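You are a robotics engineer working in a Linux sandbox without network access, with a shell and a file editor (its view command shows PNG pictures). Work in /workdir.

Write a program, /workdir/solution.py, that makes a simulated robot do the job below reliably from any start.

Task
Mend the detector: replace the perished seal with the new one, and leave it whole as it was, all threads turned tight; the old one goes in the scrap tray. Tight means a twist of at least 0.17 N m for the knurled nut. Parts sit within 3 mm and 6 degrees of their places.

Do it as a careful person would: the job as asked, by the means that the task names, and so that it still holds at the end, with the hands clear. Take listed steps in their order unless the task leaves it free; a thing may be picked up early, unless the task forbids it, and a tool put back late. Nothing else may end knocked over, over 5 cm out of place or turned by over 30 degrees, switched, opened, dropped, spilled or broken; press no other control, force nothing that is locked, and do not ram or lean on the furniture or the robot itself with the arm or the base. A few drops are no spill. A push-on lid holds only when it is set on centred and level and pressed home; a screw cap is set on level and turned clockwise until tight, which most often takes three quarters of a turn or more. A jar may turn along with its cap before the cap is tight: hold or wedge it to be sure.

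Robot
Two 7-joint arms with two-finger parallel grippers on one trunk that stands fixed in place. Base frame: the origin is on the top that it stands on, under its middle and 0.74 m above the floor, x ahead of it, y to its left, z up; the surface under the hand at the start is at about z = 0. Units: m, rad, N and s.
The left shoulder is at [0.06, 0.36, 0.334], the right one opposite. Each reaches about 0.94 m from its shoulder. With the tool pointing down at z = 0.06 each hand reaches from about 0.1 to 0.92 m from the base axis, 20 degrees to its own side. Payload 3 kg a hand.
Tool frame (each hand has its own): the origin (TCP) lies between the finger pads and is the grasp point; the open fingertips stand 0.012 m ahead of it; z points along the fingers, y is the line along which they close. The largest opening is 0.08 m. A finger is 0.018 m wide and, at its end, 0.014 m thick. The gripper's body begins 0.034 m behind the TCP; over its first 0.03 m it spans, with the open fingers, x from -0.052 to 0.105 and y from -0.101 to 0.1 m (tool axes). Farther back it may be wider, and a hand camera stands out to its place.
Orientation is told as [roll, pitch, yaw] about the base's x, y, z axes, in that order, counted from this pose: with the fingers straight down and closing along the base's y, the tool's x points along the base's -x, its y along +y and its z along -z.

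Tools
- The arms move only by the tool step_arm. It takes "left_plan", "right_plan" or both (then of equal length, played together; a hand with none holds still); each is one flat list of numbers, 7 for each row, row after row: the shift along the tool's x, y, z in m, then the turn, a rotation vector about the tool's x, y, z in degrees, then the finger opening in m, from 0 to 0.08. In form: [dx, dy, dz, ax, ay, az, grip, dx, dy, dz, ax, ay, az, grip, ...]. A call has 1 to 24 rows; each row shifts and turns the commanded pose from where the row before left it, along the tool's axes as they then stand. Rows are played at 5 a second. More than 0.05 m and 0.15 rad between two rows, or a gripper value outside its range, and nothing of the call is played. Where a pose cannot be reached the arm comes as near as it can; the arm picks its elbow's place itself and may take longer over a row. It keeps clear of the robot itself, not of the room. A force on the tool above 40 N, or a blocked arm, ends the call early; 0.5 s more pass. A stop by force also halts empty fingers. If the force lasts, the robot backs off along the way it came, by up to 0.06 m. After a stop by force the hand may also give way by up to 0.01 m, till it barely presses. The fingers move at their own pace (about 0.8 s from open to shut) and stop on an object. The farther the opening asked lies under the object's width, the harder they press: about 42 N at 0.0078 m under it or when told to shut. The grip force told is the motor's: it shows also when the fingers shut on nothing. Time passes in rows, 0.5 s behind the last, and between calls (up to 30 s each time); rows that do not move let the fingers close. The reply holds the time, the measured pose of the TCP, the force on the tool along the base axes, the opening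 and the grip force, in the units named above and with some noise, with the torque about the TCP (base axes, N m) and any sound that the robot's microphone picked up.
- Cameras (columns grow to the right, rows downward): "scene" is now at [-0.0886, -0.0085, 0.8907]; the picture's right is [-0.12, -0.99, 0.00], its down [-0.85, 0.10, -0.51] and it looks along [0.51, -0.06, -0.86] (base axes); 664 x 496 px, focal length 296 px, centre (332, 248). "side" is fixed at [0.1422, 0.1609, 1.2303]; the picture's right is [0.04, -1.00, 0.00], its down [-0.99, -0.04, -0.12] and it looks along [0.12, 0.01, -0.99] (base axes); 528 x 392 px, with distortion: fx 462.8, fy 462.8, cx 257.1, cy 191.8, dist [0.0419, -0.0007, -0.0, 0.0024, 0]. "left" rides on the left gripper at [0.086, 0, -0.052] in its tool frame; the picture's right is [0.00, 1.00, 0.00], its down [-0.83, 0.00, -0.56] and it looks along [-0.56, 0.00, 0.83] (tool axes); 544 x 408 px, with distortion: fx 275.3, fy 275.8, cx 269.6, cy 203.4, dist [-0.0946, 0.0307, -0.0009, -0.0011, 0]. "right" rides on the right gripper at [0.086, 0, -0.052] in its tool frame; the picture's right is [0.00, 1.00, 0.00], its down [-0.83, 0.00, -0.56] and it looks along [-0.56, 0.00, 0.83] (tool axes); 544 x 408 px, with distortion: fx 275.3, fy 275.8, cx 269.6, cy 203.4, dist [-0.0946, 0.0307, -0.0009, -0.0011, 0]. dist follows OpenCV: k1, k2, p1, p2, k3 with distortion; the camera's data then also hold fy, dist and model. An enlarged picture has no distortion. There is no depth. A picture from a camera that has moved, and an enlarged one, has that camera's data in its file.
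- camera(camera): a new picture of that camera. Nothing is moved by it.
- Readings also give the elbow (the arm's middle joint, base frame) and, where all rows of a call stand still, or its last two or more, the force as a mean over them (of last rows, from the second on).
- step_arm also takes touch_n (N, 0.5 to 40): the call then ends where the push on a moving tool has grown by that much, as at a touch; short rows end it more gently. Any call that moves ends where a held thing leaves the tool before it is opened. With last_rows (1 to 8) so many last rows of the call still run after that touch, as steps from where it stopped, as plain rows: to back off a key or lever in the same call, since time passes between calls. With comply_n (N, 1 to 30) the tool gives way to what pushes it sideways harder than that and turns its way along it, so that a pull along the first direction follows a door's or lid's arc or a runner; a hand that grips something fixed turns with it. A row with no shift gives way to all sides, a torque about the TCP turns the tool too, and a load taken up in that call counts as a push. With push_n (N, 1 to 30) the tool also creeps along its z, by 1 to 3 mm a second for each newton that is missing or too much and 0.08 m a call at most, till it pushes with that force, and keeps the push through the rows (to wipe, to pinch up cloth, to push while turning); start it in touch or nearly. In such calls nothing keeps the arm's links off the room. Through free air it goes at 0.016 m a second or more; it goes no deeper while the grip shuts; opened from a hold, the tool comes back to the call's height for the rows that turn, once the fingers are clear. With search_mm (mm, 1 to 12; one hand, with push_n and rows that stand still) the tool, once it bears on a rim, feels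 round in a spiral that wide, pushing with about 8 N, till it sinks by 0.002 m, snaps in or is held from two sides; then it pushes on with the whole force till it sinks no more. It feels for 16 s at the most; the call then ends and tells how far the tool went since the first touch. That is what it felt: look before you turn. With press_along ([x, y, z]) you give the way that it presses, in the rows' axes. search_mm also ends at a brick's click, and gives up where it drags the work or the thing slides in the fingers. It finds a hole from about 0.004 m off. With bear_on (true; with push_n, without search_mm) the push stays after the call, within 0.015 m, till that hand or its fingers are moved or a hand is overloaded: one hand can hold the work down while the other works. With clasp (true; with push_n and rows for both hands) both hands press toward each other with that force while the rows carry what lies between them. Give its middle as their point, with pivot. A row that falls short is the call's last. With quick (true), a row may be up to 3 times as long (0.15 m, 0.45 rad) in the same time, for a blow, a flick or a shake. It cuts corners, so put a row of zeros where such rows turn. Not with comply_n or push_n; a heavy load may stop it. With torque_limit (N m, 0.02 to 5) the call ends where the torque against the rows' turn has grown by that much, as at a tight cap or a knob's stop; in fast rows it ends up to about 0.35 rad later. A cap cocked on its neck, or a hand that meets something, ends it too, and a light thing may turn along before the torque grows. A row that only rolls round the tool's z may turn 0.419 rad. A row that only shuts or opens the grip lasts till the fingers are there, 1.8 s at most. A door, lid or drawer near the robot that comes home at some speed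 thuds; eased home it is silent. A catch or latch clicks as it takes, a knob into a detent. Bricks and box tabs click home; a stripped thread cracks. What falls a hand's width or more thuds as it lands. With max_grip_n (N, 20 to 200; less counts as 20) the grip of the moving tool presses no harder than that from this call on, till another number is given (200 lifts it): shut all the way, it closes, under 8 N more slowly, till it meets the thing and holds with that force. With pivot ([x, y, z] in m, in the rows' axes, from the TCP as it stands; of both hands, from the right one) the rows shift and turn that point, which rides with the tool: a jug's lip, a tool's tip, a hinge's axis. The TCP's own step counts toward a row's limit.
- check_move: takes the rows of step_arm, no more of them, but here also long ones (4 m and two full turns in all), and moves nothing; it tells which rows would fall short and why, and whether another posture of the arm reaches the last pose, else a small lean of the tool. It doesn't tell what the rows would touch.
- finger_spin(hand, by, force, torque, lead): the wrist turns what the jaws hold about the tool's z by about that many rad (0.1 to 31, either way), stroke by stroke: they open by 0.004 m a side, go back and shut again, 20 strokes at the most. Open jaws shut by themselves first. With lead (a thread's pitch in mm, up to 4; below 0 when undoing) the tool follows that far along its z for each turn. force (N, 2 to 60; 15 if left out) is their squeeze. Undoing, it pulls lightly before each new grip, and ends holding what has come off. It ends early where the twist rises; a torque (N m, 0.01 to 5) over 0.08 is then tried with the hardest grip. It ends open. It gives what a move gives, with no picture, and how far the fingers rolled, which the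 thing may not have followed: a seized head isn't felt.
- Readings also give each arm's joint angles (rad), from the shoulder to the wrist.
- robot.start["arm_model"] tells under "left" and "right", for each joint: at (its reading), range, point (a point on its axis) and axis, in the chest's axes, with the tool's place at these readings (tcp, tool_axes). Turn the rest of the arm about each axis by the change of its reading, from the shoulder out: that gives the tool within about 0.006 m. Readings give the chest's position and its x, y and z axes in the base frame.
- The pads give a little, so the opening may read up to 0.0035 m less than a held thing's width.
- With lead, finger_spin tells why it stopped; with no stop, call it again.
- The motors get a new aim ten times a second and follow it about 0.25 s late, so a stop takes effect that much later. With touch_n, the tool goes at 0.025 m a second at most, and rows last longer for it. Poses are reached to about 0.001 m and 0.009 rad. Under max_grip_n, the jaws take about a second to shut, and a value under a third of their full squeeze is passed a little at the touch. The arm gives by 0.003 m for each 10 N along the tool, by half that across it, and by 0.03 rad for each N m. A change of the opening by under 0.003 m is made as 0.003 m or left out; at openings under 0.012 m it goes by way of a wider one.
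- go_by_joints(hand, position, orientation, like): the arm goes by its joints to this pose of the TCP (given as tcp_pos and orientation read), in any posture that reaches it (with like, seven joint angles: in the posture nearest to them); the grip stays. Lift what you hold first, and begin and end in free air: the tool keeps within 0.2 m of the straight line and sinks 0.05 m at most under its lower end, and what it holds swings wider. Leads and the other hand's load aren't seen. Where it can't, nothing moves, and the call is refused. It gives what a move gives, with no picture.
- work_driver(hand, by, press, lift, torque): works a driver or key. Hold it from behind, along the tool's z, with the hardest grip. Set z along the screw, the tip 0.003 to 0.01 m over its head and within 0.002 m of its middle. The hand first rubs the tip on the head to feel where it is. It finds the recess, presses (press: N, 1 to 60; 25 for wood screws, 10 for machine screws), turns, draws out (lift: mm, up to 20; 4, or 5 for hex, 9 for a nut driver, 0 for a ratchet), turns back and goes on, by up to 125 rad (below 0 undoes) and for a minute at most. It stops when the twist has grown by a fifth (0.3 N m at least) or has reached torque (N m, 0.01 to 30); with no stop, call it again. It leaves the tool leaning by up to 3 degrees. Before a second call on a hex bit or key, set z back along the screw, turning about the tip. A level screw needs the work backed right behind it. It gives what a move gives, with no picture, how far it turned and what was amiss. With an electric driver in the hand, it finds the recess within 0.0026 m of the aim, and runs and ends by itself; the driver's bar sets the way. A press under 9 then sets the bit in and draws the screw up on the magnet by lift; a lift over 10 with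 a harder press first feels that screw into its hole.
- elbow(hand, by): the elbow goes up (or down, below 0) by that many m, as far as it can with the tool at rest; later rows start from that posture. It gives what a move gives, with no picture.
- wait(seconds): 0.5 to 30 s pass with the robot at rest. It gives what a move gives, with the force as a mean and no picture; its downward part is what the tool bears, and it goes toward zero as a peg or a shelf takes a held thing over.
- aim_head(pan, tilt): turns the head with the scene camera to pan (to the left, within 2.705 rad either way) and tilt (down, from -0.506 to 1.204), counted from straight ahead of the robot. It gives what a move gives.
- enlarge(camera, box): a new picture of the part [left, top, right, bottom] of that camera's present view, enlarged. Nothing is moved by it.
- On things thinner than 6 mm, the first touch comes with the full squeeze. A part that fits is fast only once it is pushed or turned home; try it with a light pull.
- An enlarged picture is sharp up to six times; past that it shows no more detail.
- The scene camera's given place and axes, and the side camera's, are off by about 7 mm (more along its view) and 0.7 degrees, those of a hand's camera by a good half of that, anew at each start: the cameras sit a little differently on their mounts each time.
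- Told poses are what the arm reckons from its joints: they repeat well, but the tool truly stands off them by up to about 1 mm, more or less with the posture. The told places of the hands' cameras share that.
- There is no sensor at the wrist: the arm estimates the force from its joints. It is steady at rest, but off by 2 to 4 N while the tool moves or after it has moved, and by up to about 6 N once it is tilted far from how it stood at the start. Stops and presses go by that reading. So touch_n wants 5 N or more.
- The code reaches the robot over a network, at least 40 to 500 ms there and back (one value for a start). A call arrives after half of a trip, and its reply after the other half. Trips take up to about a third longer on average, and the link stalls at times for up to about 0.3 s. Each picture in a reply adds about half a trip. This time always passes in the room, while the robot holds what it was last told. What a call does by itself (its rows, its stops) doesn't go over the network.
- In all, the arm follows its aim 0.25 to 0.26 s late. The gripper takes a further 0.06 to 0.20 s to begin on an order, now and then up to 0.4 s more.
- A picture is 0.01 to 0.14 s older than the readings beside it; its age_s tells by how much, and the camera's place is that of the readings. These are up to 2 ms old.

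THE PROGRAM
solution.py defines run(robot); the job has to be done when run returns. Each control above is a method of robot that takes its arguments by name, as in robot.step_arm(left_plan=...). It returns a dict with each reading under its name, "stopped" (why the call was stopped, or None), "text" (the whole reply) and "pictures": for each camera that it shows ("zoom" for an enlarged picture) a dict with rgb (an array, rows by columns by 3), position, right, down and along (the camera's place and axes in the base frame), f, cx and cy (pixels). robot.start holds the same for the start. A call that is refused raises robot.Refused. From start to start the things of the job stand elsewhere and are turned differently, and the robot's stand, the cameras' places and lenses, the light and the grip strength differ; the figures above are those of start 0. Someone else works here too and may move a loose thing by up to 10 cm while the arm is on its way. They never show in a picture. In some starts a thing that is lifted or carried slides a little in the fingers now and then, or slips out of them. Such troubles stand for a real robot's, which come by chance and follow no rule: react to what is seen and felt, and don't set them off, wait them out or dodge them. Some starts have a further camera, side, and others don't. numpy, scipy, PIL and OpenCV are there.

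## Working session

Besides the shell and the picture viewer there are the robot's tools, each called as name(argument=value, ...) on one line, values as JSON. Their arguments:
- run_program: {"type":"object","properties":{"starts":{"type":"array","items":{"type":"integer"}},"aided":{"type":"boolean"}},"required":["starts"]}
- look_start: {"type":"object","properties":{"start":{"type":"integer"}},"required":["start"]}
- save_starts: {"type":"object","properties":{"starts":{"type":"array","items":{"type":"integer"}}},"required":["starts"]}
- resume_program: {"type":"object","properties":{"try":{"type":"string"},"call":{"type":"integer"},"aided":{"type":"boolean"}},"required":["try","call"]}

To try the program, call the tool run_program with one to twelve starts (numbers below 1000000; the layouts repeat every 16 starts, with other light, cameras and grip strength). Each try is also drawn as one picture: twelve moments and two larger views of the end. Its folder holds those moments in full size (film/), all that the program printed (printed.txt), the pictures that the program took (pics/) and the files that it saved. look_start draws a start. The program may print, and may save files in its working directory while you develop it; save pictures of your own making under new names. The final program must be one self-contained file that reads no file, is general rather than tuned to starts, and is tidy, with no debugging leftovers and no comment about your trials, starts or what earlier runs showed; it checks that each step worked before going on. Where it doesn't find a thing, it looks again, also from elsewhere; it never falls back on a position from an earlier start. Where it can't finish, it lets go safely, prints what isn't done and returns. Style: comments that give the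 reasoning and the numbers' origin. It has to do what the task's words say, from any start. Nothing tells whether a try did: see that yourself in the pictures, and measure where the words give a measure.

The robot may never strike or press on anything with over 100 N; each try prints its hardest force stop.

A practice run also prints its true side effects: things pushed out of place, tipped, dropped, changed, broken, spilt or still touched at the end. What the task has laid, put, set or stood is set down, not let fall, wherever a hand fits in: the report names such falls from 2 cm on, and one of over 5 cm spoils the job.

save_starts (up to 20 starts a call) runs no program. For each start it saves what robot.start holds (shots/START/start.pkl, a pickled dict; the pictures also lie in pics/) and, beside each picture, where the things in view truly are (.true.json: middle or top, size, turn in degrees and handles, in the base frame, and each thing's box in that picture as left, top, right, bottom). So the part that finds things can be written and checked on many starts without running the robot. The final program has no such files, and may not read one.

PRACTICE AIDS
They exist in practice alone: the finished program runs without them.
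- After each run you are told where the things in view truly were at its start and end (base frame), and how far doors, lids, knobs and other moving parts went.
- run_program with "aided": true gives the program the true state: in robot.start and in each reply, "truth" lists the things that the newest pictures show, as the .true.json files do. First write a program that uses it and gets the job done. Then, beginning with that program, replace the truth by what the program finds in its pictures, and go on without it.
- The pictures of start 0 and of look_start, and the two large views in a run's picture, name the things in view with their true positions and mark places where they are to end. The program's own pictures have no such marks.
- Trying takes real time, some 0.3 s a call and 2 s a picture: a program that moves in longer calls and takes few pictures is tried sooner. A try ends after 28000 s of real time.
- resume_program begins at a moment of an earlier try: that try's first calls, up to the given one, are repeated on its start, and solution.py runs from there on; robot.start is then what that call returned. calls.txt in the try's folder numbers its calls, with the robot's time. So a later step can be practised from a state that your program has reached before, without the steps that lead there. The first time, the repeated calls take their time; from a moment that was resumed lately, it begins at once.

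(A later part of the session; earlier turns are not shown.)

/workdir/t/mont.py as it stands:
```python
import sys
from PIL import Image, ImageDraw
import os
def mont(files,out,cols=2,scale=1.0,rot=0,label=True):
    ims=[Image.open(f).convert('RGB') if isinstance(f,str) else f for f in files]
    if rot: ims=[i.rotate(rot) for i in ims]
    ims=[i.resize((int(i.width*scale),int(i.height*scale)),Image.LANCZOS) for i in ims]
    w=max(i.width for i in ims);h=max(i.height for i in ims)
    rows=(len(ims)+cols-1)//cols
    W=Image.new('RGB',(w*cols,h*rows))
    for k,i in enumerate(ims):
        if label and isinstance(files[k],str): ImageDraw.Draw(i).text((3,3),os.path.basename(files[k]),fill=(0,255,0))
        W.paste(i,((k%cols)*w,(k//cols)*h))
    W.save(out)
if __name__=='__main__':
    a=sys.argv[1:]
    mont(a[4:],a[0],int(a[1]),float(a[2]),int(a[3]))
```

```bash
cd /workdir && cat src/c_moving.py dev/proxy.py build.sh lg.sh pm.sh
```

```text
# ---------------------------------------------------------------------------- moving

SHOULDER = np.array([0.06, -0.36, 0.0])     # the right arm's first axis


class Trouble(Exception):
    """A step did not go as it should."""


class Slipped(Trouble):
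    """The held thing has left the fingers."""


@dataclass
class Pose:
    place: np.ndarray
    yaw: float                  # counted on past a full turn, as the wrist winds
    pitch: float = 0.0
    roll: float = 0.0

    @property
    def axes(self):
        return turned(self.roll, self.pitch, self.yaw) @ DOWNWARD

    def at(self, z):
        return Pose(at_height(self.place, z), self.yaw, self.pitch, self.roll)

    def raised(self, by):
        return self.at(self.place[2] + by)

    @property
    def angles(self):
        return np.array([self.yaw, self.pitch, self.roll])

    def mixed(self, other, share):
        return Pose(self.place + share * (other.place - self.place),
                    *(self.angles + share * (other.angles - self.angles)))

    def towards(self, other, step, turn):
        """Evenly spaced poses on the way to another, that one included."""
        count = 1 + int(max(np.linalg.norm(other.place - self.place) / step,
                            np.abs(other.angles - self.angles).sum() / turn))
        return [self.mixed(other, (i + 1) / count) for i in range(count)]


def easy_yaw(place):
    """The yaw in the middle of the last joint's range (-209 to 119) with the hand upright."""
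    return np.degrees(np.arctan2(place[1] - SHOULDER[1], place[0] - SHOULDER[0])) + 45


def box_points(xs, ys, zs, gap=0.014):
    sides = [np.linspace(a, b, 2 + int(abs(b - a) / gap)) for a, b in (xs, ys, zs)]
    points = np.stack(np.meshgrid(*sides), axis=-1).reshape(-1, 3)
    return points[((points == points.min(0)) | (points == points.max(0))).any(axis=1)]


def finger_points(opening, side):
    """One finger in the tool's axes: its pad, and its shank, which bends outward."""
    return [box_points((-0.0105, 0.0105), side * (opening / 2 + np.array(ys)), zs)
            for ys, zs in (((-0.001, 0.015), (0.013, -0.010)), ((0.003, 0.027), (-0.010, -0.040)))]


# The hand behind the fingers in the tool's axes: palm, the box on its back, the camera's
# bar and the last link. Only the faces towards the work are needed.
HAND = np.concatenate([box_points((-0.031, 0.031), (-0.101, 0.101), (-0.034, -0.047)),
                       box_points((-0.053, -0.040), (-0.035, 0.035), (-0.049, -0.086)),
                       box_points((0.040, 0.105), (-0.022, 0.022), (-0.034, -0.047)),
                       box_points((-0.044, 0.044), (-0.044, 0.044), (-0.108, -0.220), 0.03)])


def hand_points(pose, opening):
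    """Points on the hand and wrist in the base frame."""
    local = np.concatenate([HAND] + finger_points(opening, 1) + finger_points(opening, -1))
    # The wrist's housing (radius 0.05) sits 0.207 behind the TCP, 0.088 towards the arm.
    along = pose.axes[:, 2]
    back = pose.place - 0.207 * along
    arm = at_height(SHOULDER, back[2]) - back
    arm -= (arm @ along) * along
    housing = back + 0.088 * arm / (np.linalg.norm(arm) + 1e-9)
    return np.concatenate([local @ pose.axes.T + pose.place,
                           housing + box_points((-0.045, 0.045), (-0.045, 0.045), (-0.048, -0.048), 0.025)])


class Hand:
    """The right hand, moved by poses in the base frame."""

    def __init__(self, robot):
        self.robot, self.now = robot, robot.start
        self.opening = min(self.width, 0.08)    # as last asked
        place = np.array(self.now["right_tcp_pos"])
        self.aim = Pose(place, easy_yaw(place) - 45 - np.degrees(self.now["right_joint angles"][6]))
        self.aim = self.pose                    # the commanded pose, which rows count from

    @property
    def pose(self):
        roll, pitch, yaw = np.degrees(self.now["right_orientation"])
        return Pose(np.array(self.now["right_tcp_pos"], float), nearest_angle(yaw, self.aim.yaw), pitch, roll)

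    @property
    def yaw(self):
        return self.aim.yaw

    @property
    def width(self):
        return self.now["right_grip_width"]

    def rows(self, poses, step, turn):
        """The rows that lead through these poses, each with the pose that it ends at."""
        rows, last = [], self.aim
        for goal in poses:
            for pose in last.towards(goal, step, turn):
                spin = Rotation.from_matrix(last.axes.T @ pose.axes).as_rotvec(degrees=True)
                rows.append(([*(last.axes.T @ (pose.place - last.place)), *spin, self.opening], pose))
                last = pose
        return rows

    def play(self, rows, **limits):
        """Play rows; False if a touch or a torque that was asked for ended them."""
        for first in range(0, len(rows), 24):
            part = rows[first:first + 24]
            self.now = self.robot.step_arm(
                right_plan=[float(v) for row, _ in part for v in row], **limits)
            stopped = self.now["stopped"]
            if stopped or "out of reach" in self.now["text"]:
                self.aim = self.aim.mixed(part[-1][1], 0.5)     # tells which turn the yaw is on
                self.aim = self.pose
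                if stopped and limits and "asked" in stopped:
                    return False
                if stopped and "left the" in stopped:
                    raise Slipped("the thing in the hand has slipped out")
                raise Trouble(stopped or "a pose was out of reach")
            self.aim = part[-1][1]
        # Each move ends some 0.5 mm off at random: heed only a part of that, to stop drift.
        self.aim = self.aim.mixed(self.pose, 0.4)
        return True

    def go(self, *poses, step=0.04, touch=None):
        """Move through these poses by so much a row; False if a touch (N) ended it."""
        return self.play(self.rows(poses, step, 8.0), **({"touch_n": touch} if touch else {}))

    def settle(self, pose):
        """Go to a pose, and once or twice more if it is missed by more than the usual."""
        for _ in range(3):
            self.go(pose, step=0.015)
            miss = Rotation.from_matrix(self.pose.axes.T @ pose.axes).magnitude()
            if np.linalg.norm(self.pose.place - pose.place) < 0.0008 and miss < np.radians(0.7):
                return

    def jaws(self, opening):
        self.opening = opening
        self.play([([0] * 6 + [opening], self.aim)])

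    def twist(self, strokes, pace=24.0, **limits):
        """For each (opening, angle, rise): set the jaws, then roll anticlockwise and rise."""
        rows, pose = [], self.aim
        for opening, angle, rise in strokes:
            count = int(np.ceil(abs(angle) / pace))
            rows.append(([0] * 6 + [opening], pose))
            for _ in range(count):
                pose = Pose(pose.place + rise / count * UP, pose.yaw + angle / count, pose.pitch, pose.roll)
                rows.append(([0, 0, -rise / count, 0, 0, -angle / count, opening], pose))
            self.opening = opening
        return self.play(rows, **limits)

    def can_reach(self, poses):
        plan = [float(v) for row, _ in self.rows(poses, 1.0, 80.0) for v in row]
        try:
            return "fall short" not in self.robot.check_move(right_plan=plan)["text"]
        except self.robot.Refused:
            return False


def park_left_arm(robot, work):
    """Swing the idle arm out to the left, with its shoulder's housing square to the work:
    pointing at it, the housing is in the right wrist's way."""
    model = robot.start["arm_model"]["left"]
    shoulder = model["point"][0]
    bearing = np.arctan2(work[1] - shoulder[1], work[0] - shoulder[0])
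    joints = [-bearing, -0.25, bearing - 0.55, 1.8, 0.0, 1.3, 0.0]
    turn, shift = np.eye(3), np.zeros(3)
    for angle, at, axis, point in zip(joints, model["at"], model["axis"], model["point"]):
        step = Rotation.from_rotvec(np.array(axis) * (angle - at)).as_matrix()
        turn, shift = turn @ step, shift + turn @ (point - step @ point)
    chest = np.array(robot.start["chest axes"]).T
    place = chest @ (turn @ model["tcp"] + shift) + robot.start["chest position"]
    axes = chest @ turn @ np.array(model["tool_axes"]).T
    robot.go_by_joints(hand="left", position=place.tolist(), like=[float(j) for j in joints],
                       orientation=Rotation.from_matrix(axes @ DOWNWARD).as_euler("xyz").tolist())


# -------------------------------------------------------------------- room for the hand

def block_gap(points, place, yaw, half_length, half_width, radius, top):
    """The points' distances from a block with rounded corners that stands on the table."""
    offset = points - place
    level = np.hypot(np.maximum(abs(offset @ heading(yaw)) - half_length, 0),
                     np.maximum(abs(offset @ heading(yaw + 90)) - half_width, 0))
    return np.hypot(np.maximum(level - radius, 0), np.maximum(points[..., 2] - top, 0))


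def thing_gap(points, thing):
    if thing.kind is DETECTOR:      # base plate, hose barbs, body, float and the two studs
        blocks = [(0, 0.085, 0.055, 0, 0.005), (0, 0.085, 0.008, 0, 0.032),
                  (0, 0.058, 0.030, 0, 0.042), (0, 0, 0, 0.020, FLOAT_TOP),
                  (STUD, 0, 0, 0.005, STUD_TOP), (-STUD, 0, 0, 0.005, STUD_TOP)]
    elif thing.kind is HEAD:        # plate and boss
        blocks = [(0, 0.054, 0.026, 0, 0.012), (0, 0, 0, 0.013, HEAD.height)]
    elif thing.kind is TRAY:
        blocks = [(0, 0.070, 0.055, 0, TRAY.height)]
    else:
        blocks = [(0, 0, 0, thing.kind.radius, thing.kind.height)]
    return np.min([block_gap(points, thing.place + x * heading(thing.yaw), thing.yaw, a, b, r,
                             thing.place[2] + top) for x, a, b, r, top in blocks], axis=0)


class Top:
    """Which part of the table is bare. All else, apart from the job's own things, is taken
    to be as tall as the leaflet's stand."""
    CENTRE, HALF, CELL, TALL = np.array([0.35, 0.0, 0.0]), 0.6, 0.005, 0.27

    def __init__(self):
        self.points = grid(self.CENTRE, self.HALF, self.CELL, 0)
        self.bare = np.zeros(self.points.shape[:2], bool)
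        self.distance = np.zeros(self.bare.shape, np.float32)

    def add(self, view):
        pixels = view.pixel(self.points)
        self.bare |= sample(view.colour("table") * view.open, pixels) > 0.5

    def measure(self, things):
        """Work out the distances; the things' own ground and what they hide count as bare."""
        for thing in things:
            self.bare |= thing_gap(self.points, thing) < 0.03
        taken = cv2.morphologyEx((~self.bare).astype(np.uint8), cv2.MORPH_OPEN, np.ones((4, 4)))
        self.distance = cv2.distanceTransform(1 - taken, cv2.DIST_L2, 5) * self.CELL

    def gap(self, points):
        level = sample(self.distance, (points[..., :2] - self.CENTRE[:2] + self.HALF) / self.CELL)
        return np.hypot(level, np.maximum(points[..., 2] - self.TALL, 0))



# ======== DEV ONLY ========
import re as _re, pickle as _pickle, traceback as _tb
_LOG=open('log.txt','w'); np.set_printoptions(precision=4,suppress=True,linewidth=250)
_T=[0,0]
def _f(v,k=1,d=1): return '['+' '.join(f'{x*k:.{d}f}' for x in v)+']'
def _s(a):
    if isinstance(a,float): return f'{a:.4g}'
    if isinstance(a,(list,tuple)): return '('+' '.join(_s(x) for x in a)+')'
    return str(a)
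def note(*a): print(f'N {_T[0]} t={_T[1]}',*[_s(x) for x in a],file=_LOG,flush=True)
class _Proxy:
    def __init__(s,r): s._r=r; s.start=r.start; s.Refused=r.Refused; s._last={}
    def __getattr__(s,name):
        def call(**kw):
            try: r=getattr(s._r,name)(**kw)
            except s.Refused as x:
                print('R',name,x,file=_LOG,flush=True); raise
            _T[0]+=1; _T[1]=r.get('time_s',_T[1]); n=_T[0]
            if name=='check_move':
                if 'short' in r['text']: print('c',n,r['text'][:140].replace('\n',' '),file=_LOG,flush=True)
            elif 'right_tcp_pos' in r:
                h='left' if kw.get('hand')=='left' else 'right'
                extra=[l[:200] for l in r['text'].split('\n') if not any(l.startswith(k) for k in ('time_s','left_','right_','chest','head pan','left joints','right joints','stops so','stopped'))]
                st=r['stopped'] or ''
                st='TOUCH' if 'as much as was asked' in st else 'TORQUE' if 'amount asked' in st else ('!! '+st[:220] if st else '')
                a={k:v for k,v in kw.items() if 'plan' not in k and k not in('like','position','orientation','hand')}
                print('m',n,f"t={r['time_s']}",name if name!='step_arm' else len(kw['right_plan'])//7,_f(r[h+'_tcp_pos'],1000),_f(np.degrees(r[h+'_orientation'])),'F'+_f(r[h+'_force']),f"Mz={r[h+'_moment'][2]:.2f} w={r[h+'_grip_width']*1000:.1f} gf={r[h+'_grip_force']}",a or '',st,('!! '+str(extra)) if extra else '','q='+_f(r[h+'_joint angles'],1,2),file=_LOG,flush=True)
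            if r.get('pictures'):
                o=[]
                for t in r.get('truth',[]):
                    if t['name']=='leaflet': continue
                    c=t.get('centre',t.get('top')); x=f"{t['name'].split()[-1] if t['name']!='perished seal' else 'old'}{_f(c,1000,0)}"+(f"y{t.get('yaw'):.0f}" if t['name'] in('vent head','scrap tray') else '')+(f"t{t.get('tilt')}" if t.get('tilt') else '')
                    o.append(x)
                new=[x for x in o if x not in s._last]; s._last={**{k:v for k,v in s._last.items() if k.split('[')[0] not in [y.split('[')[0] for y in o]},**{x:1 for x in o}}
                _TR[0]=r.get('truth')
                print('P',n,kw.get('camera'),' '.join(new),file=_LOG,flush=True)
            return r
        return call
_TR=[None]; _LK=open('looks.jsonl','w')
import json as _json, os as _os
_look=Job.look
def _dev_look(self,camera='right',at=None,half=0.0):
    v=_look(self,camera,at,half); p=self.hand.pose
    print(_json.dumps(dict(n=_T[0],camera=camera,mount=self.mounts[camera].tolist(),table=[float(x) for x in v.table],place=p.place.tolist(),angles=p.angles.tolist(),width=self.hand.width,held=self.held and self.held.name,truth=_TR[0],things=[(t.name,t.place.tolist(),float(t.yaw)) for t in self.things])),file=_LK,flush=True)
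    return v
Job.look=_dev_look
_run=run
def run(robot):
    try: _run(_Proxy(robot))
    except Exception:
        print(_tb.format_exc(),file=_LOG,flush=True); raise
#!/bin/bash
cd /workdir; cat src/[a-z]_*.py dev/proxy.py > solution.py; python3 -c "import ast;ast.parse(open('/workdir/solution.py').read())"
#!/bin/bash
# usage: lg.sh rundir [from to]  : full log between call numbers; without: notes only
cd /workdir; R=runs/$1
if [ -z "$2" ]; then grep -E '^N|^P [0-9]+ [a-z]+ .+|!!|^R|Error' $R/log.txt | sed 's/ q=\[[^]]*\]//' | cut -c1-${W:-230}
else awk -v a=$2 -v b=$3 '$2>=a && $2<=b' $R/log.txt | sed "${Q:-s/ q=\[[^]]*\]//}" | cut -c1-${W:-230}; fi
#!/bin/bash
# pm.sh run cols scale n1 n2 ... : montage of pictures by my log's call numbers
cd /workdir; python3 - "$@" <<'P'
import sys,glob,re
from PIL import Image,ImageDraw
from mont import mont
run,cols,scale=sys.argv[1],int(sys.argv[2]),float(sys.argv[3]); ims=[]
def pics(run):
    ns=[int(l.split()[1]) for l in open(f'runs/{run}/log.txt') if l.startswith('P ')]
    fs=[f for f in sorted(glob.glob(f'runs/{run}/pics/*.png'),key=lambda f:int(f.split('/')[-1].split('_')[0])) if not f.split('/')[-1].startswith('000')]
    return dict(zip(ns,fs[-len(ns):]))
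for a in sys.argv[4:]:
    r,n=(a.split(':') if ':' in a else (run,a))
    if ':' in a and '_' not in r: r=run.split('_')[0]+'_start'+r
    f=pics(r)[int(n)]; im=Image.open(f).convert('RGB').point(lambda v:min(255,int(v*1.25))).resize((544,408)); ImageDraw.Draw(im).text((3,3),a+' '+f.split('/')[-1],fill=(0,255,0)); ims.append(im)
mont(ims,'/tmp/m.png',cols,scale)
P
```

```bash
cd /workdir && cat src/d_job.py
```

```text
# --------------------------------------------------------------------------- the job

HIGH = 0.31             # from here the hand's camera sees the work and all round it
HOVER = 0.045           # the TCP over a thing's top for a close look, as in the calibration
STROKE = 110.0          # the most a finger can sweep round a nut without meeting the boss
PITCH = 0.001           # of the thread
NUT_FREE = 0.029        # jaws just off the nut
SIDEWAYS = 74.0         # the hand's pitch at the perished seal: any steeper, the palm meets the float


class Job:
    def __init__(self, robot):
        self.robot, self.hand, self.top = robot, Hand(robot), Top()
        self.mounts = {"right": np.zeros(6), "scene": np.zeros(6)}
        self.tables = {}
        self.things = []
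        self.held = None
        self.kept_free = np.zeros((0, 3))

    # ------------------------------------------------------------------ looking

    def look(self, camera="right", at=None, half=0.0):
        """A picture: the whole view, or enlarged on a ball of this radius round a place."""
        rows, columns = self.robot.start["pictures"][camera]["rgb"].shape[:2]
        box = [0, 0, columns, rows]
        if at is not None:
            lens = self.robot.start["pictures"][camera]
            if camera == "right":       # the camera's place on the hand, from the description
                pose = self.hand.pose
                offset = (at - pose.place) @ pose.axes - [0.086, 0, -0.052]
                local = np.array([[0, 1, 0], [-0.83, 0, -0.56], [-0.56, 0, 0.83]]) @ offset
            else:
                local = self.scene.axes @ (at - self.scene.place)
            middle = np.array([lens["cx"], lens["cy"]]) + lens["f"] * local[:2] / local[2]
            size = np.array([columns, rows]) * np.clip(2 * half * lens["f"] / local[2] / rows, 0.2, 1)
            corner = np.clip(middle - size / 2, 0, [columns, rows] - size)
            box = [int(v) for v in (*corner, *(corner + size))]
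        view = View(self.robot.enlarge(camera=camera, box=box)["pictures"]["zoom"], self.tables.get(camera))
        view.set_mount(self.mounts[camera])
        if camera == "right":
            pose = self.hand.pose
            for piece in finger_points(self.hand.width, 1) + finger_points(self.hand.width, -1):
                view.hide(piece @ pose.axes.T + pose.place)
        if view.table is None:
            view.learn_table()
            self.tables[camera] = view.table
        return view

    def look_over_table(self, pan=0.0, tilt=1.1):
        self.robot.aim_head(pan=pan, tilt=tilt)
        self.scene = self.look("scene")
        return self.look("scene", Top.CENTRE, 0.42)

    def others(self, *left_out):
        return [t for t in self.things if t is not self.held and not any(t is o for o in left_out)]

    def candidates(self, view, thing, near, reach):
        """Where this picture may show the thing, leaving out what is known to be another."""
        least = 0.8 if thing.kind is TRAY and self.held is None else 0.4
        return [c for c in view.spot(thing.kind, near, reach)
                if c.score > least and not any(
                    o.kind.colour == thing.kind.colour and apart(o.place, c.place) < o.kind.radius
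                    for o in self.others(thing))
                and thing_gap(c.place, self.detector) > 0]

    def close_look(self, thing):
        """From over where the thing should be, measure where it is; False if not there."""
        for _ in range(3):
            pose = self.best_grasp(thing)
            self.travel(pose.at(thing.place[2] + thing.kind.height + HOVER))
            view = self.look(at=thing.place + thing.kind.height * UP, half=thing.kind.radius + 0.035)
            found = [view.refine(c) for c in self.candidates(view, thing, thing.place, 0.04)]
            found = [f for f in found if f.score > 0.35]
            note("close", thing.name, thing.place, [(f.place, f.yaw, f.score) for f in found])
            if not found:
                return False
            best = max(found, key=lambda f: f.score)
            off = apart(best.place, thing.place)
            thing.place, thing.yaw = best.place, nearest_angle(best.yaw, thing.yaw, 180)
            if off < 0.008:
                return True
        return False

    def search(self, thing, check):
        """Look for a thing from above its last place, then from all over the table, and
        run the check on each likely place until one holds."""
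        last = thing.place.copy()
        stations = [last] + [np.array([x, y, 0]) for x, y in
                             ((0.3, 0.1), (0.3, -0.15), (0.5, -0.15), (0.5, 0.1), (0.25, 0.3))]
        for station in stations:
            for side in (-90, 90):
                pose = Pose(at_height(station, HIGH), easy_yaw(station) + side)
                if not self.hand.can_reach([self.hand.pose.at(HIGH), pose]):
                    continue
                self.travel(pose)
                found = self.candidates(self.look(), thing, station, 0.4)
                found += self.candidates(self.look_over_table(), thing, Top.CENTRE, 0.5)
                for guess in sorted(found, key=lambda c: apart(c.place, last) - c.score)[:3]:
                    thing.place, thing.yaw = guess.place, nearest_angle(guess.yaw, thing.yaw, 180)
                    if check(thing):
                        return
        thing.place = last
        raise Trouble(f"the {thing.name} is not to be found")

    def survey(self):
        """Find the detector, calibrate the hand's camera on it and map the table."""
        for pan, tilt in ((0.0, 1.1), (0.5, 1.0), (-0.5, 1.0), (0.0, 0.8)):
            scene = self.look_over_table(pan, tilt)
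            found = [c for c in scene.spot(DETECTOR, Top.CENTRE, 0.5) if c.score > 0.5]
            if found:
                break
        else:
            raise Trouble("the detector is not to be found")
        detector = found[0]
        detector.yaw = nearest_angle(detector.yaw, easy_yaw(detector.place), 180)
        park_left_arm(self.robot, detector.place)
        scene = self.look_over_table(pan, tilt)
        seen_from_head = scene.refine(scene.spot(DETECTOR, detector.place, 0.03)[0])

        start = self.hand.pose
        self.hand.go(Pose(at_height(detector.place, max(HIGH, start.place[2])), detector.yaw - 90))
        self.hand.go(Pose(at_height(detector.place, HIGH), detector.yaw - 90))
        wide = [self.look()]
        found = wide[0].spot(DETECTOR, detector.place, 0.05)
        if not found:
            raise Trouble("the hand's camera does not see the detector")
        detector.place = found[0].place
        nuts = detector.place + 0.171 * UP
        close = [self.look(at=nuts, half=0.05)]
        for z, side in ((0.218, -90), (0.218, -35), (0.218, 35), (0.218, 90), (HIGH, 90)):
            self.hand.go(Pose(at_height(detector.place, z), detector.yaw + side))
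            close.append(self.look(at=nuts, half=0.055))
        wide.append(self.look())
        self.mounts["right"], self.detector, misfit = calibrate(close, detector)
        note("calib", self.mounts["right"] * 1000, self.detector.place, self.detector.yaw, misfit)
        if misfit > 2:
            raise Trouble("the pictures of the detector do not agree")
        centre, along = self.detector.place, heading(self.detector.yaw)
        # The head camera is off by much the same shift all over the table.
        self.mounts["scene"][:3] = scene.told_axes @ (centre - seen_from_head.place)
        for view, camera in ((scene, "scene"), (wide[0], "right"), (wide[1], "right")):
            view.set_mount(self.mounts[camera])
            self.top.add(view)

        self.studs = [centre - STUD * along, centre + STUD * along]
        self.nuts = [Thing("knurled nut", NUT, at_height(s, NUT.seat)) for s in self.studs]
        self.head = Thing("vent head", HEAD, at_height(centre, HEAD.seat), self.detector.yaw)
        self.tube = Thing("sight tube", TUBE, at_height(centre, TUBE.seat))
        self.old_seal = Thing("perished seal", OLD_SEAL, at_height(centre, OLD_SEAL.seat))
        self.new_seal = Thing("new seal", NEW_SEAL, centre.copy())
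        self.tray = Thing("scrap tray", TRAY, centre.copy())
        self.things = [self.detector, self.head, self.tube, self.old_seal, *self.nuts]
        for thing in (self.new_seal, self.tray):
            found = [c for view in (scene, *wide) for c in self.candidates(view, thing, Top.CENTRE, 0.5)]
            if found:
                best = max(found, key=lambda c: c.score)
                thing.place, thing.yaw = best.place, best.yaw
            else:
                self.search(thing, lambda _: True)
            self.things.append(thing)
            note("found", thing.name, thing.place, thing.yaw)
        self.top.measure(self.things)

    # ----------------------------------------------------------------- planning

    def room(self, points, *left_out):
        """The least distance from these points (last two axes) to anything on the table."""
        gaps = [thing_gap(points, t) for t in self.others(*left_out)] + [self.top.gap(points) + 0.005]
        return np.min(gaps, axis=0).min(axis=-1)

    def best_grasp(self, thing):
        """The upright grasp with room enough round the hand and the least turning."""
        easy = easy_yaw(thing.place)
        if thing.kind.round:
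            yaws = easy + np.arange(-135, 136, 15)
        else:
            yaws = [y for y in nearest_angle(thing.yaw, easy) + np.array([0, -180, 180]) if abs(y - easy) < 140]
        poses = [Pose(thing.place + thing.kind.hold_z * UP, yaw) for yaw in yaws]

        def worth(pose):
            flipped = not thing.kind.round and abs(nearest_angle(pose.yaw, thing.yaw) - thing.yaw) > 90
            return (min(self.room(hand_points(pose, thing.kind.opening), thing), 0.025)
                    - 2e-5 * abs(pose.yaw - self.hand.yaw) - 0.018 * flipped)

        return self.first_in_reach(sorted(poses, key=worth, reverse=True),
                                   lambda pose: [pose.at(0.22), pose], f"the {thing.name}")

    def first_in_reach(self, choices, way, what):
        for choice in choices[:40]:
            if self.hand.can_reach([self.hand.pose.at(max(0.22, self.hand.pose.place[2])), *way(choice)]):
                return choice
        raise Trouble(f"{what} is out of reach")

    def parking_pose(self, thing):
        """A grasp's pose on bare table near the detector, out of the way of later steps."""
        kind = thing.kind
        spots = grid(self.detector.place, 0.45, 0.025, 0).reshape(-1, 3)
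        spots = spots[self.room(spots[:, None], thing) > kind.radius + 0.025]
        free = np.array([block_gap(self.kept_free, s, 0, 0, 0, kind.radius, kind.height).min() for s in spots])
        # Close to its own shoulder the arm is folded up; past the detector it leans over it.
        from_shoulder = np.linalg.norm(spots - SHOULDER, axis=1)
        cost = (np.linalg.norm(spots - self.detector.place, axis=1) + 10 * np.maximum(0.03 - free, 0)
                + 2 * np.maximum(0.33 - from_shoulder, 0)
                + 2 * np.maximum(from_shoulder - apart(self.detector.place, SHOULDER), 0))
        choices = []
        for i in np.argsort(cost)[:80]:
            for side in (0, -30, 30, -60, 60, -90, 90):
                pose = Pose(spots[i] + kind.hold_z * UP, easy_yaw(spots[i]) + side)
                tight = max(0.03 - self.room(hand_points(pose, kind.opening), thing), 0)
                choices.append((cost[i] + 10 * tight + 3e-4 * abs(pose.yaw - self.hand.yaw), pose))
        return self.first_in_reach([pose for _, pose in sorted(choices, key=lambda c: c[0])],
                                   lambda pose: [pose.at(0.22), pose], "every free place")

    def sideways_grasp(self):
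        """The nearly level grasp of the seal on its seat. The hand comes in 38 degrees off
        the studs' line, where the fingers pass on both sides of one stud, and stays 0.012
        short of the axis, since its palm meets that stud at 0.010."""
        poses = []
        for way in self.detector.yaw + np.array([38, -38, 142, -142]):
            place = at_height(self.detector.place - 0.012 * heading(way), 0.0555)
            poses += [Pose(place, nearest_angle(way - 180, easy_yaw(place)), SIDEWAYS)]

        def worth(pose):
            room = self.room(hand_points(pose, OLD_SEAL.opening), self.detector, self.old_seal, self.new_seal,
                             *[t for t in self.things if t.place[2] > 0.02])
            # Pointing away from the shoulder, a little to the left, suits the wrist best.
            return min(room, 0.02) - 1e-4 * abs(nearest_angle(pose.yaw + 180 - easy_yaw(pose.place), 0))

        return self.first_in_reach(sorted(poses, key=worth, reverse=True),
                                   lambda pose: self.sideways_way(pose) + [pose], "the perished seal")

    def sideways_way(self, grasp):
        """Over the studs, turning first and tilting after."""
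        over = grasp.at(0.225)
        return [Pose(over.place, grasp.yaw + np.clip(easy_yaw(over.place) - grasp.yaw, -70, 70)), over]

    def tray_pose(self, pitch):
        """Where the hand lays the seal in the tray, along one of the tray's sides."""
        # Tilted by 45 degrees, the hand clears the rim with its fingertips over the floor.
        z = 0.032 if pitch else OLD_SEAL.hold_z + 0.005
        poses = [Pose(at_height(self.tray.place + (0.008 if pitch else 0) * heading(yaw), z), yaw, pitch)
                 for yaw in nearest_angle(self.tray.yaw, self.hand.yaw, 90) + np.arange(-180, 181, 90)]

        def worth(pose):
            return (min(self.room(hand_points(pose, 0.058), self.tray), 0.02)
                    - 3e-5 * abs(pose.yaw - self.hand.yaw))

        return self.first_in_reach(sorted(poses, key=worth, reverse=True),
                                   lambda pose: [pose.at(0.22), pose], "the scrap tray")

    def keep_room(self):
        """Note where the hand will be for the seals, so that nothing is parked there."""
        tray = [Pose(at_height(self.tray.place, 0.032), self.tray.yaw + turn, 45) for turn in (0, 90, 180, 270)]
        self.kept_free = np.concatenate(
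            [hand_points(self.sideways_grasp(), 0.08), hand_points(self.best_grasp(self.new_seal), 0.08)]
            + [hand_points(pose, 0.06) for pose in tray])

    # ----------------------------------------------------------------- handling

    def travel(self, goal):
        """Go up, across and down to a pose, no higher than it takes to clear everything."""
        start = self.hand.pose

        def gaps(pose):
            points = hand_points(pose, self.hand.opening)
            if self.held is not None:
                kind = self.held.kind
                foot = circle(kind.radius, -kind.hold_z - 0.005, count=12)[:, 0] + pose.place
                points = np.concatenate([points, foot])
            return np.array([min(thing_gap(points, t).min() for t in self.others()), self.top.gap(points).min()])

        if apart(start.place, goal.place) > 0.01 or abs(start.yaw - goal.yaw) > 5:
            for z in np.arange(max(start.place[2], goal.place[2]), 0.36, 0.01):
                way = np.array([gaps(p) for p in [start.at(z)] + start.at(z).towards(goal.at(z), 0.015, 10)])
                # Things that are only guessed to be tall may stand as near as at the ends.
                if way[:, 0].min() > 0.014 and way[:, 1].min() >= min(0.015, way[0, 1], way[-1, 1]):
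                    break
            if z > start.place[2] + 0.002:
                self.hand.go(start.at(z))
            if z > goal.place[2] + 0.002:
                self.hand.go(goal.at(z))
        self.hand.go(goal, step=0.03)

    def holds(self, kind):
        return abs(self.hand.width - kind.width) < 0.003 and self.hand.now["right_grip_force"] > 1.2

    def grasp(self, thing, pose):
        """From above: down round the thing and shut on it."""
        kind = thing.kind
        over = pose.at(thing.place[2] + kind.height + 0.02)
        self.hand.opening = kind.opening
        self.travel(over.at(max(over.place[2], min(self.hand.pose.place[2], over.place[2] + 0.025))))
        self.hand.settle(over)
        if not self.hand.go(pose, step=0.005, touch=7) and self.hand.pose.place[2] > pose.place[2] + 0.003:
            raise Trouble(f"the fingers met something on the way down to the {thing.name}")
        self.hand.jaws(kind.shut)
        if not self.holds(kind):
            raise Trouble(f"the fingers did not get the {thing.name}")
        self.held = thing
        self.in_hand("grasped")

    def pick_up(self, thing):
        if not self.close_look(thing):
            self.search(thing, self.close_look)
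        self.grasp(thing, self.best_grasp(thing))

    def in_hand(self, tag=""):
        """How the held thing has slid: along the tool's x and z, and its tilt about y."""
        kind, pose = self.held.kind, self.hand.pose
        if not self.holds(kind):
            raise Slipped(f"the {self.held.name} is no longer between the fingers")
        edges = kind.edges
        if kind in (NEW_SEAL, OLD_SEAL):
            edges = edges * [1.22, self.hand.width / 0.054, 1]
        view = self.look(at=pose.place, half=kind.radius + 0.015)
        view.open[:] = 1                # the fingers are beside the thing, not in front of it
        pivot = edges - [[0, 0, kind.hold_z], [0, 0, 0], [0, 0, 0]]
        offsets, score = view.fit(pivot, pose.place, pose.axes @ DOWNWARD, [0.006, 0, 0.008, 0, 14, 0], pose.axes)
        note("hand", tag, self.held.name, offsets[:3] * 1000, offsets[3:], score)
        return offsets

    def let_go(self, opening=None):
        thing, self.held = self.held, None
        self.hand.jaws(opening or thing.kind.opening)
        pose = self.hand.pose
        thing.place, thing.yaw = pose.place - thing.kind.hold_z * UP, pose.yaw
        return thing

    def lower(self, pose, feel_from=0.008, push=5):
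        """Bring the held thing straight down until it bears; gives how far it is above the pose."""
        if self.hand.go(pose.raised(feel_from), step=0.005, touch=7):
            self.hand.go(pose.raised(-0.005), step=0.0012, touch=push)
        for force in (7, 10, 14):
            if self.hand.pose.place[2] - pose.place[2] < 0.002 or push == 5:
                break
            self.hand.go(pose.raised(-0.005), step=0.0012, touch=force)
        return self.hand.pose.place[2] - pose.place[2]

    def park(self):
        """Stand the held thing on a free place."""
        pose = self.parking_pose(self.held)
        note("park", self.held.name, pose.place, pose.yaw)
        self.travel(pose.raised(0.04))
        self.in_hand("park")
        above = self.lower(pose)
        note("above", above)
        thing = self.let_go()
        thing.place[2] = 0
        self.hand.go(self.hand.pose.at(thing.kind.height + 0.03))

    # -------------------------------------------------------------------- steps

    def round_nut(self, stud, z, yaw):
        """Bring the open jaws down round the nut on this stud, square to the boss, and turn."""
        pose = Pose(at_height(stud, z), self.detector.yaw)
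        self.hand.opening = NUT.opening
        self.travel(pose.at(0.215))
        self.hand.settle(pose.at(0.195))
        if not self.hand.go(pose, step=0.005, touch=7):
            raise Trouble("the fingers met something on the way down to a nut")
        self.hand.twist([(NUT_FREE, yaw - self.detector.yaw, 0)])

    def spin_nut(self, way, strokes):
        """Strokes of grip, turn, open and turn back (way 1 undoes), following the thread."""
        self.hand.twist(strokes * [(NUT.shut, way * STROKE, way * PITCH * STROKE / 360),
                                   (NUT_FREE, -way * STROKE, 0)])

    def take_nut_off(self, index):
        nut, stud = self.nuts[index], self.studs[index]
        self.round_nut(stud, NUT.seat + NUT.hold_z, self.detector.yaw - STROKE / 2)
        self.spin_nut(1, 20)            # the nut runs 6 turns on its stud
        for _ in range(6):
            self.look(at=self.hand.pose.place, half=0.028)
            self.hand.twist([(NUT.shut, STROKE / 2, 0)])
            self.look(at=self.hand.pose.place, half=0.028)
            pose = self.hand.pose
            if self.hand.go(pose.raised(0.012), step=0.002, touch=6) and self.holds(NUT):
                self.held = nut
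                self.hand.go(pose.at(0.215), step=0.02)
                self.in_hand("off")
                return self.park()
            note("still on", self.hand.pose.place)
            self.hand.jaws(NUT_FREE)
            self.hand.go(Pose(at_height(stud, pose.place[2]), self.detector.yaw - STROKE / 2))
            self.spin_nut(1, 2)
        raise Trouble("a nut does not come off")

    def take_off(self, thing):
        pose = Pose(thing.place + thing.kind.hold_z * UP, self.detector.yaw)
        self.grasp(thing, pose)
        clear = pose.at(STUD_TOP + thing.kind.hold_z + 0.02)
        if not self.hand.go(pose.raised(0.035), step=0.005, touch=15):
            raise Trouble(f"the {thing.name} does not come off")
        self.hand.go(clear, step=0.015)
        self.in_hand("off")
        self.park()

    def look_at_tray(self, tray):
        view = self.look()
        found = [view.refine(c) for c in self.candidates(view, tray, tray.place, 0.15)]
        note("tray", tray.place, [(f.place, f.yaw, f.score) for f in found])
        if found:
            tray.place, tray.yaw = found[0].place, found[0].yaw
        return bool(found)

    def scrap_old_seal(self):
        hand, grasp = self.hand, self.sideways_grasp()
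        note("sideways", grasp.place, grasp.yaw)
        turn, over = self.sideways_way(grasp)
        hand.opening = OLD_SEAL.opening
        self.travel(turn)
        hand.go(over)
        hand.settle(grasp.at(0.195))
        for z in (0.13, 0.075, grasp.place[2]):
            if not hand.go(grasp.at(z), step=0.005 if z > 0.07 else 0.002, touch=7) and hand.pose.place[2] > 0.058:
                raise Trouble("the hand met something on the way down to the perished seal")
        self.look()
        hand.jaws(OLD_SEAL.shut)
        if hand.width < 0.045:
            raise Trouble("the fingers did not get the perished seal")
        self.held = self.old_seal
        # The ring goes oval as it leaves the float, so that stretch is taken slowly.
        hand.go(grasp.at(0.09), step=0.004)
        hand.go(grasp.at(0.125), step=0.002)
        hand.go(over, step=0.01)
        self.look()
        if not self.holds(OLD_SEAL):
            raise Slipped("the perished seal is no longer between the fingers")
        pose = self.tray_pose(45)
        note("traypose", pose.place, pose.yaw)
        hand.go(pose.at(0.225), step=0.03)
        hand.go(pose.at(0.13), step=0.03)
        self.look_at_tray(self.tray)
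        pose = self.tray_pose(45)
        hand.go(pose.at(0.13))
        hand.go(pose.at(0.06), step=0.02)
        hand.go(pose, step=0.003, touch=7)
        self.look()
        self.let_go(0.058)
        self.old_seal.place = at_height(self.tray.place, 0.004)
        hand.go(pose.at(0.13), step=0.02)
        self.look()
        hand.go(pose.at(0.22))
        hand.go(Pose(at_height(pose.place, 0.22), easy_yaw(pose.place) + np.clip(pose.yaw - easy_yaw(pose.place), -60, 60)))

    def fit_new_seal(self):
        hand = self.hand
        self.pick_up(self.new_seal)
        # Between the studs, palm and camera bar pass only at 32 to 50 degrees off square.
        yaw = self.detector.yaw + (38 if hand.yaw > self.detector.yaw else -38)
        pose = Pose(at_height(self.detector.place, 0.0712), yaw)
        self.travel(pose.at(0.21))
        hand.settle(pose.at(0.195))
        hand.go(pose.at(0.13), step=0.005, touch=7)
        self.in_hand("over")
        hand.go(pose.at(0.085), step=0.003, touch=7)
        hand.go(pose, step=0.0015, touch=6)
        self.look()
        self.let_go(0.06)
        self.new_seal.place = at_height(self.detector.place, NEW_SEAL.seat)
        hand.go(pose.at(0.21), step=0.02)
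        self.look(at=self.new_seal.place, half=0.05)

    def put_on(self, thing, place, yaw, feel_from):
        """Carry the held thing over its place on the detector and lower it until it bears."""
        kind = thing.kind
        pose = Pose(place + kind.hold_z * UP, yaw)
        self.travel(pose.at(max(0.215, STUD_TOP + kind.hold_z + 0.02)))
        over = pose.raised(feel_from)
        self.hand.settle(over)
        self.in_hand("over")
        above = self.lower(pose, 0.008, 7)
        note("above", thing.name, above)
        return above

    def fit_part(self, thing, feel_from):
        self.pick_up(thing)
        seat = at_height(self.detector.place, thing.kind.seat)
        above = self.put_on(thing, seat, self.detector.yaw, feel_from)
        if abs(above) > 0.003:
            raise Trouble(f"the {thing.name} does not go home")
        self.let_go()
        thing.place = seat
        self.hand.go(self.hand.pose.at(0.215), step=0.02)
        self.look()

    def start_nut(self, index):
        nut, stud = self.nuts[index], self.studs[index]
        self.pick_up(nut)
        above = self.put_on(nut, at_height(stud, NUT.seat + 0.006), self.detector.yaw + STROKE / 2, 0.015)
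        if abs(above) > 0.003:
            raise Trouble("a nut does not go onto its stud")
        self.held = None
        nut.place = at_height(stud, NUT.seat)
        self.spin_nut(-1, 18)
        self.look()

    def tighten(self, index):
        hand, stud = self.hand, self.studs[index]
        start = Pose(at_height(stud, NUT.seat + NUT.hold_z), self.detector.yaw + STROKE / 2)
        if apart(hand.pose.place, stud) > 0.003:
            hand.go(hand.pose.at(0.215), step=0.02)
            self.round_nut(stud, start.place[2], start.yaw)
        for count in range(12):
            hand.go(start)
            hand.jaws(0.0)
            free = hand.twist([(0.0, -STROKE, 0)], pace=8, torque_limit=0.3)
            note("tighten", index, count, free, hand.pose.yaw, hand.now["right_moment"])
            hand.jaws(0.032)
            if not free:
                break
        for count in range(6):
            hand.go(Pose(start.place, self.detector.yaw + 15))
            hand.now = self.robot.finger_spin(hand="right", by=0.6, force=40, torque=0.25, lead=1)
            hand.opening, hand.aim = 0.032, hand.pose
            note("spin", hand.now["stopped"], hand.now["text"][:300])
            if "rose to the torque" in hand.now["text"]:
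                break
        self.look()

    def steps(self):
        return [self.survey, self.keep_room,
                lambda: self.take_nut_off(0), lambda: self.take_nut_off(1),
                lambda: self.take_off(self.head), lambda: self.take_off(self.tube),
                self.scrap_old_seal, self.fit_new_seal,
                lambda: self.fit_part(self.tube, 0.06), lambda: self.fit_part(self.head, 0.032),
                lambda: self.start_nut(1), lambda: self.hand.go(self.hand.pose.at(0.215), step=0.02),
                lambda: self.start_nut(0), lambda: self.tighten(0), lambda: self.tighten(1),
                lambda: self.tighten(0),
                lambda: self.hand.go(self.hand.pose.at(HIGH), step=0.03), self.look]


def run(robot):
    job = Job(robot)
    try:
        for step in job.steps():
            step()
    except Trouble as trouble:
        print("Not done:", trouble)
        note("TROUBLE", trouble)
        job.look()
        robot.wait(seconds=2)
        job.look()
        job.hand.go(job.hand.pose.at(HIGH))
        job.look()
        job.look("scene")
```

```bash
cd /workdir && ls runs/030_start1; ./lg.sh 030_start1
```

```text
calls.txt
film
film.png
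log.txt
looks.jsonl
pics
printed.txt
solution.py
P 2 scene float[235 140 73] seal[188 -8 6] tube[235 140 94] head[235 140 164]y-90 nut[235 181 163] nut[235 99 163] old[235 140 48] tray[252 -234 4]y-127
P 11 right gasket[235 140 135]
P 13 right tray[252 -234 11]y-127
N 22 t=24.4 calib [-1.883   2.4326 -6.9301 -0.026   0.1956 -0.6064] [0.234  0.1408 0.    ] 90.03 0.4316
N 22 t=24.4 found new seal [ 0.188  -0.0067  0.    ] 0
N 22 t=24.4 found scrap tray [ 0.25  -0.228  0.   ] 52.5
P 40 right nut[235 99 169] tray[252 -234 11]y-127
P 45 right nut[234 99 203]
N 45 t=114.8 hand off knurled nut [ 4.9781  0.     -0.999 ] [0.     4.0681 0.    ] 0.5216
N 46 t=114.8 park knurled nut [0.334  0.0158 0.0165] 98.91
P 49 right nut[334 16 44]
N 49 t=119.6 hand park knurled nut [2.9664 0.     0.4336] [0.     1.1416 0.    ] 0.5806
N 51 t=124.2 above 0.0043
P 69 right nut[235 181 169] nut[335 17 8]
P 74 right nut[235 181 203]
N 74 t=212.0 hand off knurled nut [ 4.3671  0.     -0.32  ] [0.     2.1634 0.    ] 0.5899
N 75 t=212.0 park knurled nut [0.384  0.0658 0.0165] 37.74
P 79 right nut[384 66 44] tray[252 -234 11]y-127
N 79 t=218.4 hand park knurled nut [ 6.7476  0.     -1.7651] [0.     3.4119 0.    ] 0.5561
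N 81 t=222.9 above 0.0039
P 90 right head[234 140 164]y-90 nut[383 66 8]
N 90 t=236.0 hand grasped vent head [-0.2073  0.     -3.6302] [ 0.     -4.7127  0.    ] 0.6541
P 93 right head[234 140 211]y-89
N 93 t=239.6 hand off vent head [ 0.2413  0.     -1.3257] [0.     0.2913 0.    ] 0.7099
N 94 t=239.6 park vent head [0.084  0.1908 0.0145] 132.5
P 97 right head[84 190 61]y-47
N 97 t=244.7 hand park vent head [-0.667   0.     -0.7671] [ 0.     -0.3369  0.    ] 0.7768
N 99 t=250.1 above 0
P 108 right tube[234 140 94]t1 gasket[234 140 136]t1 head[84 190 21]y-47 tray[252 -234 11]y-127
N 108 t=262.1 hand grasped sight tube [ 3.4802  0.     -2.9846] [0.     2.5387 0.    ] 0.5016
P 111 right tube[234 140 230]t1 gasket[234 140 272]t1
N 111 t=267.2 hand off sight tube [ 2.6394  0.     -2.3608] [0.     1.4765 0.    ] 0.5914
N 112 t=267.2 park sight tube [0.459  0.0158 0.0745] 88.29
P 115 right tube[459 15 80] gasket[459 15 122] tray[252 -234 11]y-127
N 115 t=272.6 hand park sight tube [ 2.1527  0.     -2.4284] [0.     1.3409 0.    ] 0.5972
N 117 t=277.7 above -0.0001
N 120 t=280.1 sideways [0.2414 0.1314 0.0555] -51.97
P 128 right tube[459 16 40]
P 133 right old[232 142 214]
N 134 t=311.0 traypose [ 0.2563 -0.2329  0.032 ] -37.5
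P 137 right old[251 -229 114]t29
N 137 t=316.6 tray [ 0.25  -0.228  0.   ] (([ 0.2511 -0.2344  0.    ] 53.29 0.9707))
P 142 right old[251 -235 16]t13
P 145 right old[253 -236 10]
N 158 t=341.0 close new seal [ 0.188  -0.0067  0.    ] (([ 0.1866 -0.007   0.    ] 0 0.9914))
P 166 right seal[186 -8 6]
N 166 t=352.5 hand grasped new seal [ 1.3539  0.     -3.1535] [0.     8.1162 0.    ] 0.6074
P 171 right seal[235 140 121]
N 171 t=361.2 hand over new seal [-1.325  0.    -2.169] [0.     8.4843 0.    ] 0.6071
P 174 right seal[235 139 63]t1
P 177 right seal[235 140 48]
P 182 right gasket[460 16 82]
N 182 t=379.0 close sight tube [0.4594 0.0165 0.    ] (([0.458  0.0171 0.    ] 0 0.8917))
P 188 right tube[459 15 40]t1 gasket[459 15 82]t1
N 188 t=386.2 hand grasped sight tube [ 1.9888  0.     -1.628 ] [0.     0.6574 0.    ] 0.7496
P 192 right tube[233 138 154]t1 gasket[233 138 195]t1
N 192 t=393.0 hand over sight tube [-1.7737  0.      0.8041] [ 0.    -0.737  0.   ] 0.4368
N 194 t=399.2 above sight tube 0.0006
P 197 right tube[234 140 94] gasket[234 139 136]
N 201 t=407.8 close vent head [0.0836 0.1906 0.    ] (([0.0833 0.1913 0.    ] 132.8 0.8726))
N 207 t=415.1 hand grasped vent head [ 0.3602  0.     -1.203 ] [ 0.     -0.1676  0.    ] 0.7879
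P 211 right head[233 139 197]y-90 tray[252 -234 11]y-127
N 211 t=421.0 hand over vent head [ 0.7618  0.     -2.6478] [ 0.     -2.2175  0.    ] 0.6125
N 214 t=427.8 above vent head -0.0004
P 217 right head[234 139 164]y-90
N 221 t=435.2 close knurled nut [0.3838 0.0663 0.    ] (([0.3834 0.0671 0.    ] 0 0.7125))
P 228 right nut[383 67 8]
N 228 t=442.6 hand grasped knurled nut [ 7.808   0.     -6.3434] [0.     3.2283 0.    ] 0.5625
P 233 right nut[234 181 184]
N 233 t=450.7 hand over knurled nut [-2.957   0.     -0.4338] [0.     0.2287 0.    ] 0.8077
N 235 t=454.8 above knurled nut 0
P 245 right nut[235 181 164] tray[252 -234 11]y-127
N 250 t=524.3 close knurled nut [0.3346 0.0159 0.    ] (([0.3329 0.018  0.    ] 0 0.7125))
N 258 t=532.5 hand grasped knurled nut [-0.9044  0.      0.1652] [0.     0.0724 0.    ] 0.8694
P 263 right nut[236 98 184]
N 263 t=538.8 hand over knurled nut [-0.9028  0.      0.5412] [0.    0.316 0.   ] 0.8617
N 265 t=542.9 above knurled nut 0.0002
P 275 right nut[235 99 164]
N 278 t=612.6 tighten 0 0 True 34.61 (0.17 -0.07 0.18)
N 282 t=623.1 tighten 0 1 True 35.24 (-0.07 -0.2 0.04)
N 286 t=634.3 tighten 0 2 True 35.01 (0.13 -0.22 0.12)
N 290 t=643.1 tighten 0 3 False 95.57 (-0.05 -0.13 0.09)
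m 293 t=658.4 finger_spin [235.4 99.9 171.5] [0.0 -0.2 90.4] F[0.1 -0.9 -0.9] Mz=0.10 w=37.6 gf=0.1 {'by': 0.6, 'force': 40, 'torque': 0.25, 'lead': 1} !! the twist at the wrist rose to the torque asked for !! ['fingers rolled: 0.
N 293 t=658.4 spin the twist at the wrist rose to the torque asked for time_s: 658.4
P 294 right head[234 139 164]y-90t1 nut[235 99 163]
N 302 t=671.6 tighten 1 0 False 98.61 (0.18 0.21 -0.01)
m 305 t=680.3 finger_spin [235.2 181.8 171.5] [0.1 -0.2 70.7] F[-0.3 -0.2 0.0] Mz=0.10 w=37.9 gf=0.1 {'by': 0.6, 'force': 40, 'torque': 0.25, 'lead': 1}  !! ['fingers rolled: 0.593', 'strokes: 1']
N 305 t=680.3 spin None time_s: 680.3
m 307 t=687.8 finger_spin [235.6 182.5 172.1] [0.0 -0.1 70.6] F[0.3 -0.6 -1.9] Mz=0.16 w=38.2 gf=0.1 {'by': 0.6, 'force': 40, 'torque': 0.25, 'lead': 1}  !! ['fingers rolled: 0.593', 'strokes: 1']
N 307 t=687.8 spin None time_s: 687.8
m 309 t=695.5 finger_spin [236.0 182.8 171.7] [0.0 0.1 70.7] F[0.0 0.0 -0.3] Mz=-0.01 w=38.1 gf=0.1 {'by': 0.6, 'force': 40, 'torque': 0.25, 'lead': 1}  !! ['fingers rolled: 0.593', 'strokes: 1']
N 309 t=695.5 spin None time_s: 695.5
m 311 t=703.3 finger_spin [234.8 182.0 171.9] [0.0 0.1 70.5] F[1.6 -0.2 -0.2] Mz=0.12 w=38.1 gf=0.0 {'by': 0.6, 'force': 40, 'torque': 0.25, 'lead': 1}  !! ['fingers rolled: 0.593', 'strokes: 1']
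N 311 t=703.3 spin None time_s: 703.3
m 313 t=712.9 finger_spin [235.5 182.1 171.7] [0.0 -0.1 70.6] F[0.4 -1.3 -1.2] Mz=0.05 w=37.6 gf=0.0 {'by': 0.6, 'force': 40, 'torque': 0.25, 'lead': 1}  !! ['fingers rolled: 0.593', 'strokes: 1']
N 313 t=712.9 spin None time_s: 712.9
m 315 t=729.9 finger_spin [235.7 182.3 171.4] [0.0 0.0 67.4] F[-0.2 -0.5 -1.5] Mz=0.18 w=37.6 gf=0.1 {'by': 0.6, 'force': 40, 'torque': 0.25, 'lead': 1} !! the twist at the wrist rose to the torque asked for !! ['fingers rolled: 0
N 315 t=729.9 spin the twist at the wrist rose to the torque asked for time_s: 729.9
P 316 right tube[235 140 94] head[235 139 164]y-91 nut[235 181 163]
N 324 t=741.4 tighten 0 0 False 144 (-0.06 0.03 0.16)
m 327 t=757.1 finger_spin [235.2 100.8 171.5] [0.0 0.0 91.3] F[0.6 -0.3 -1.1] Mz=0.09 w=37.6 gf=0.1 {'by': 0.6, 'force': 40, 'torque': 0.25, 'lead': 1} !! the twist at the wrist rose to the torque asked for !! ['fingers rolled: 0.
N 327 t=757.1 spin the twist at the wrist rose to the torque asked for time_s: 757.1
```

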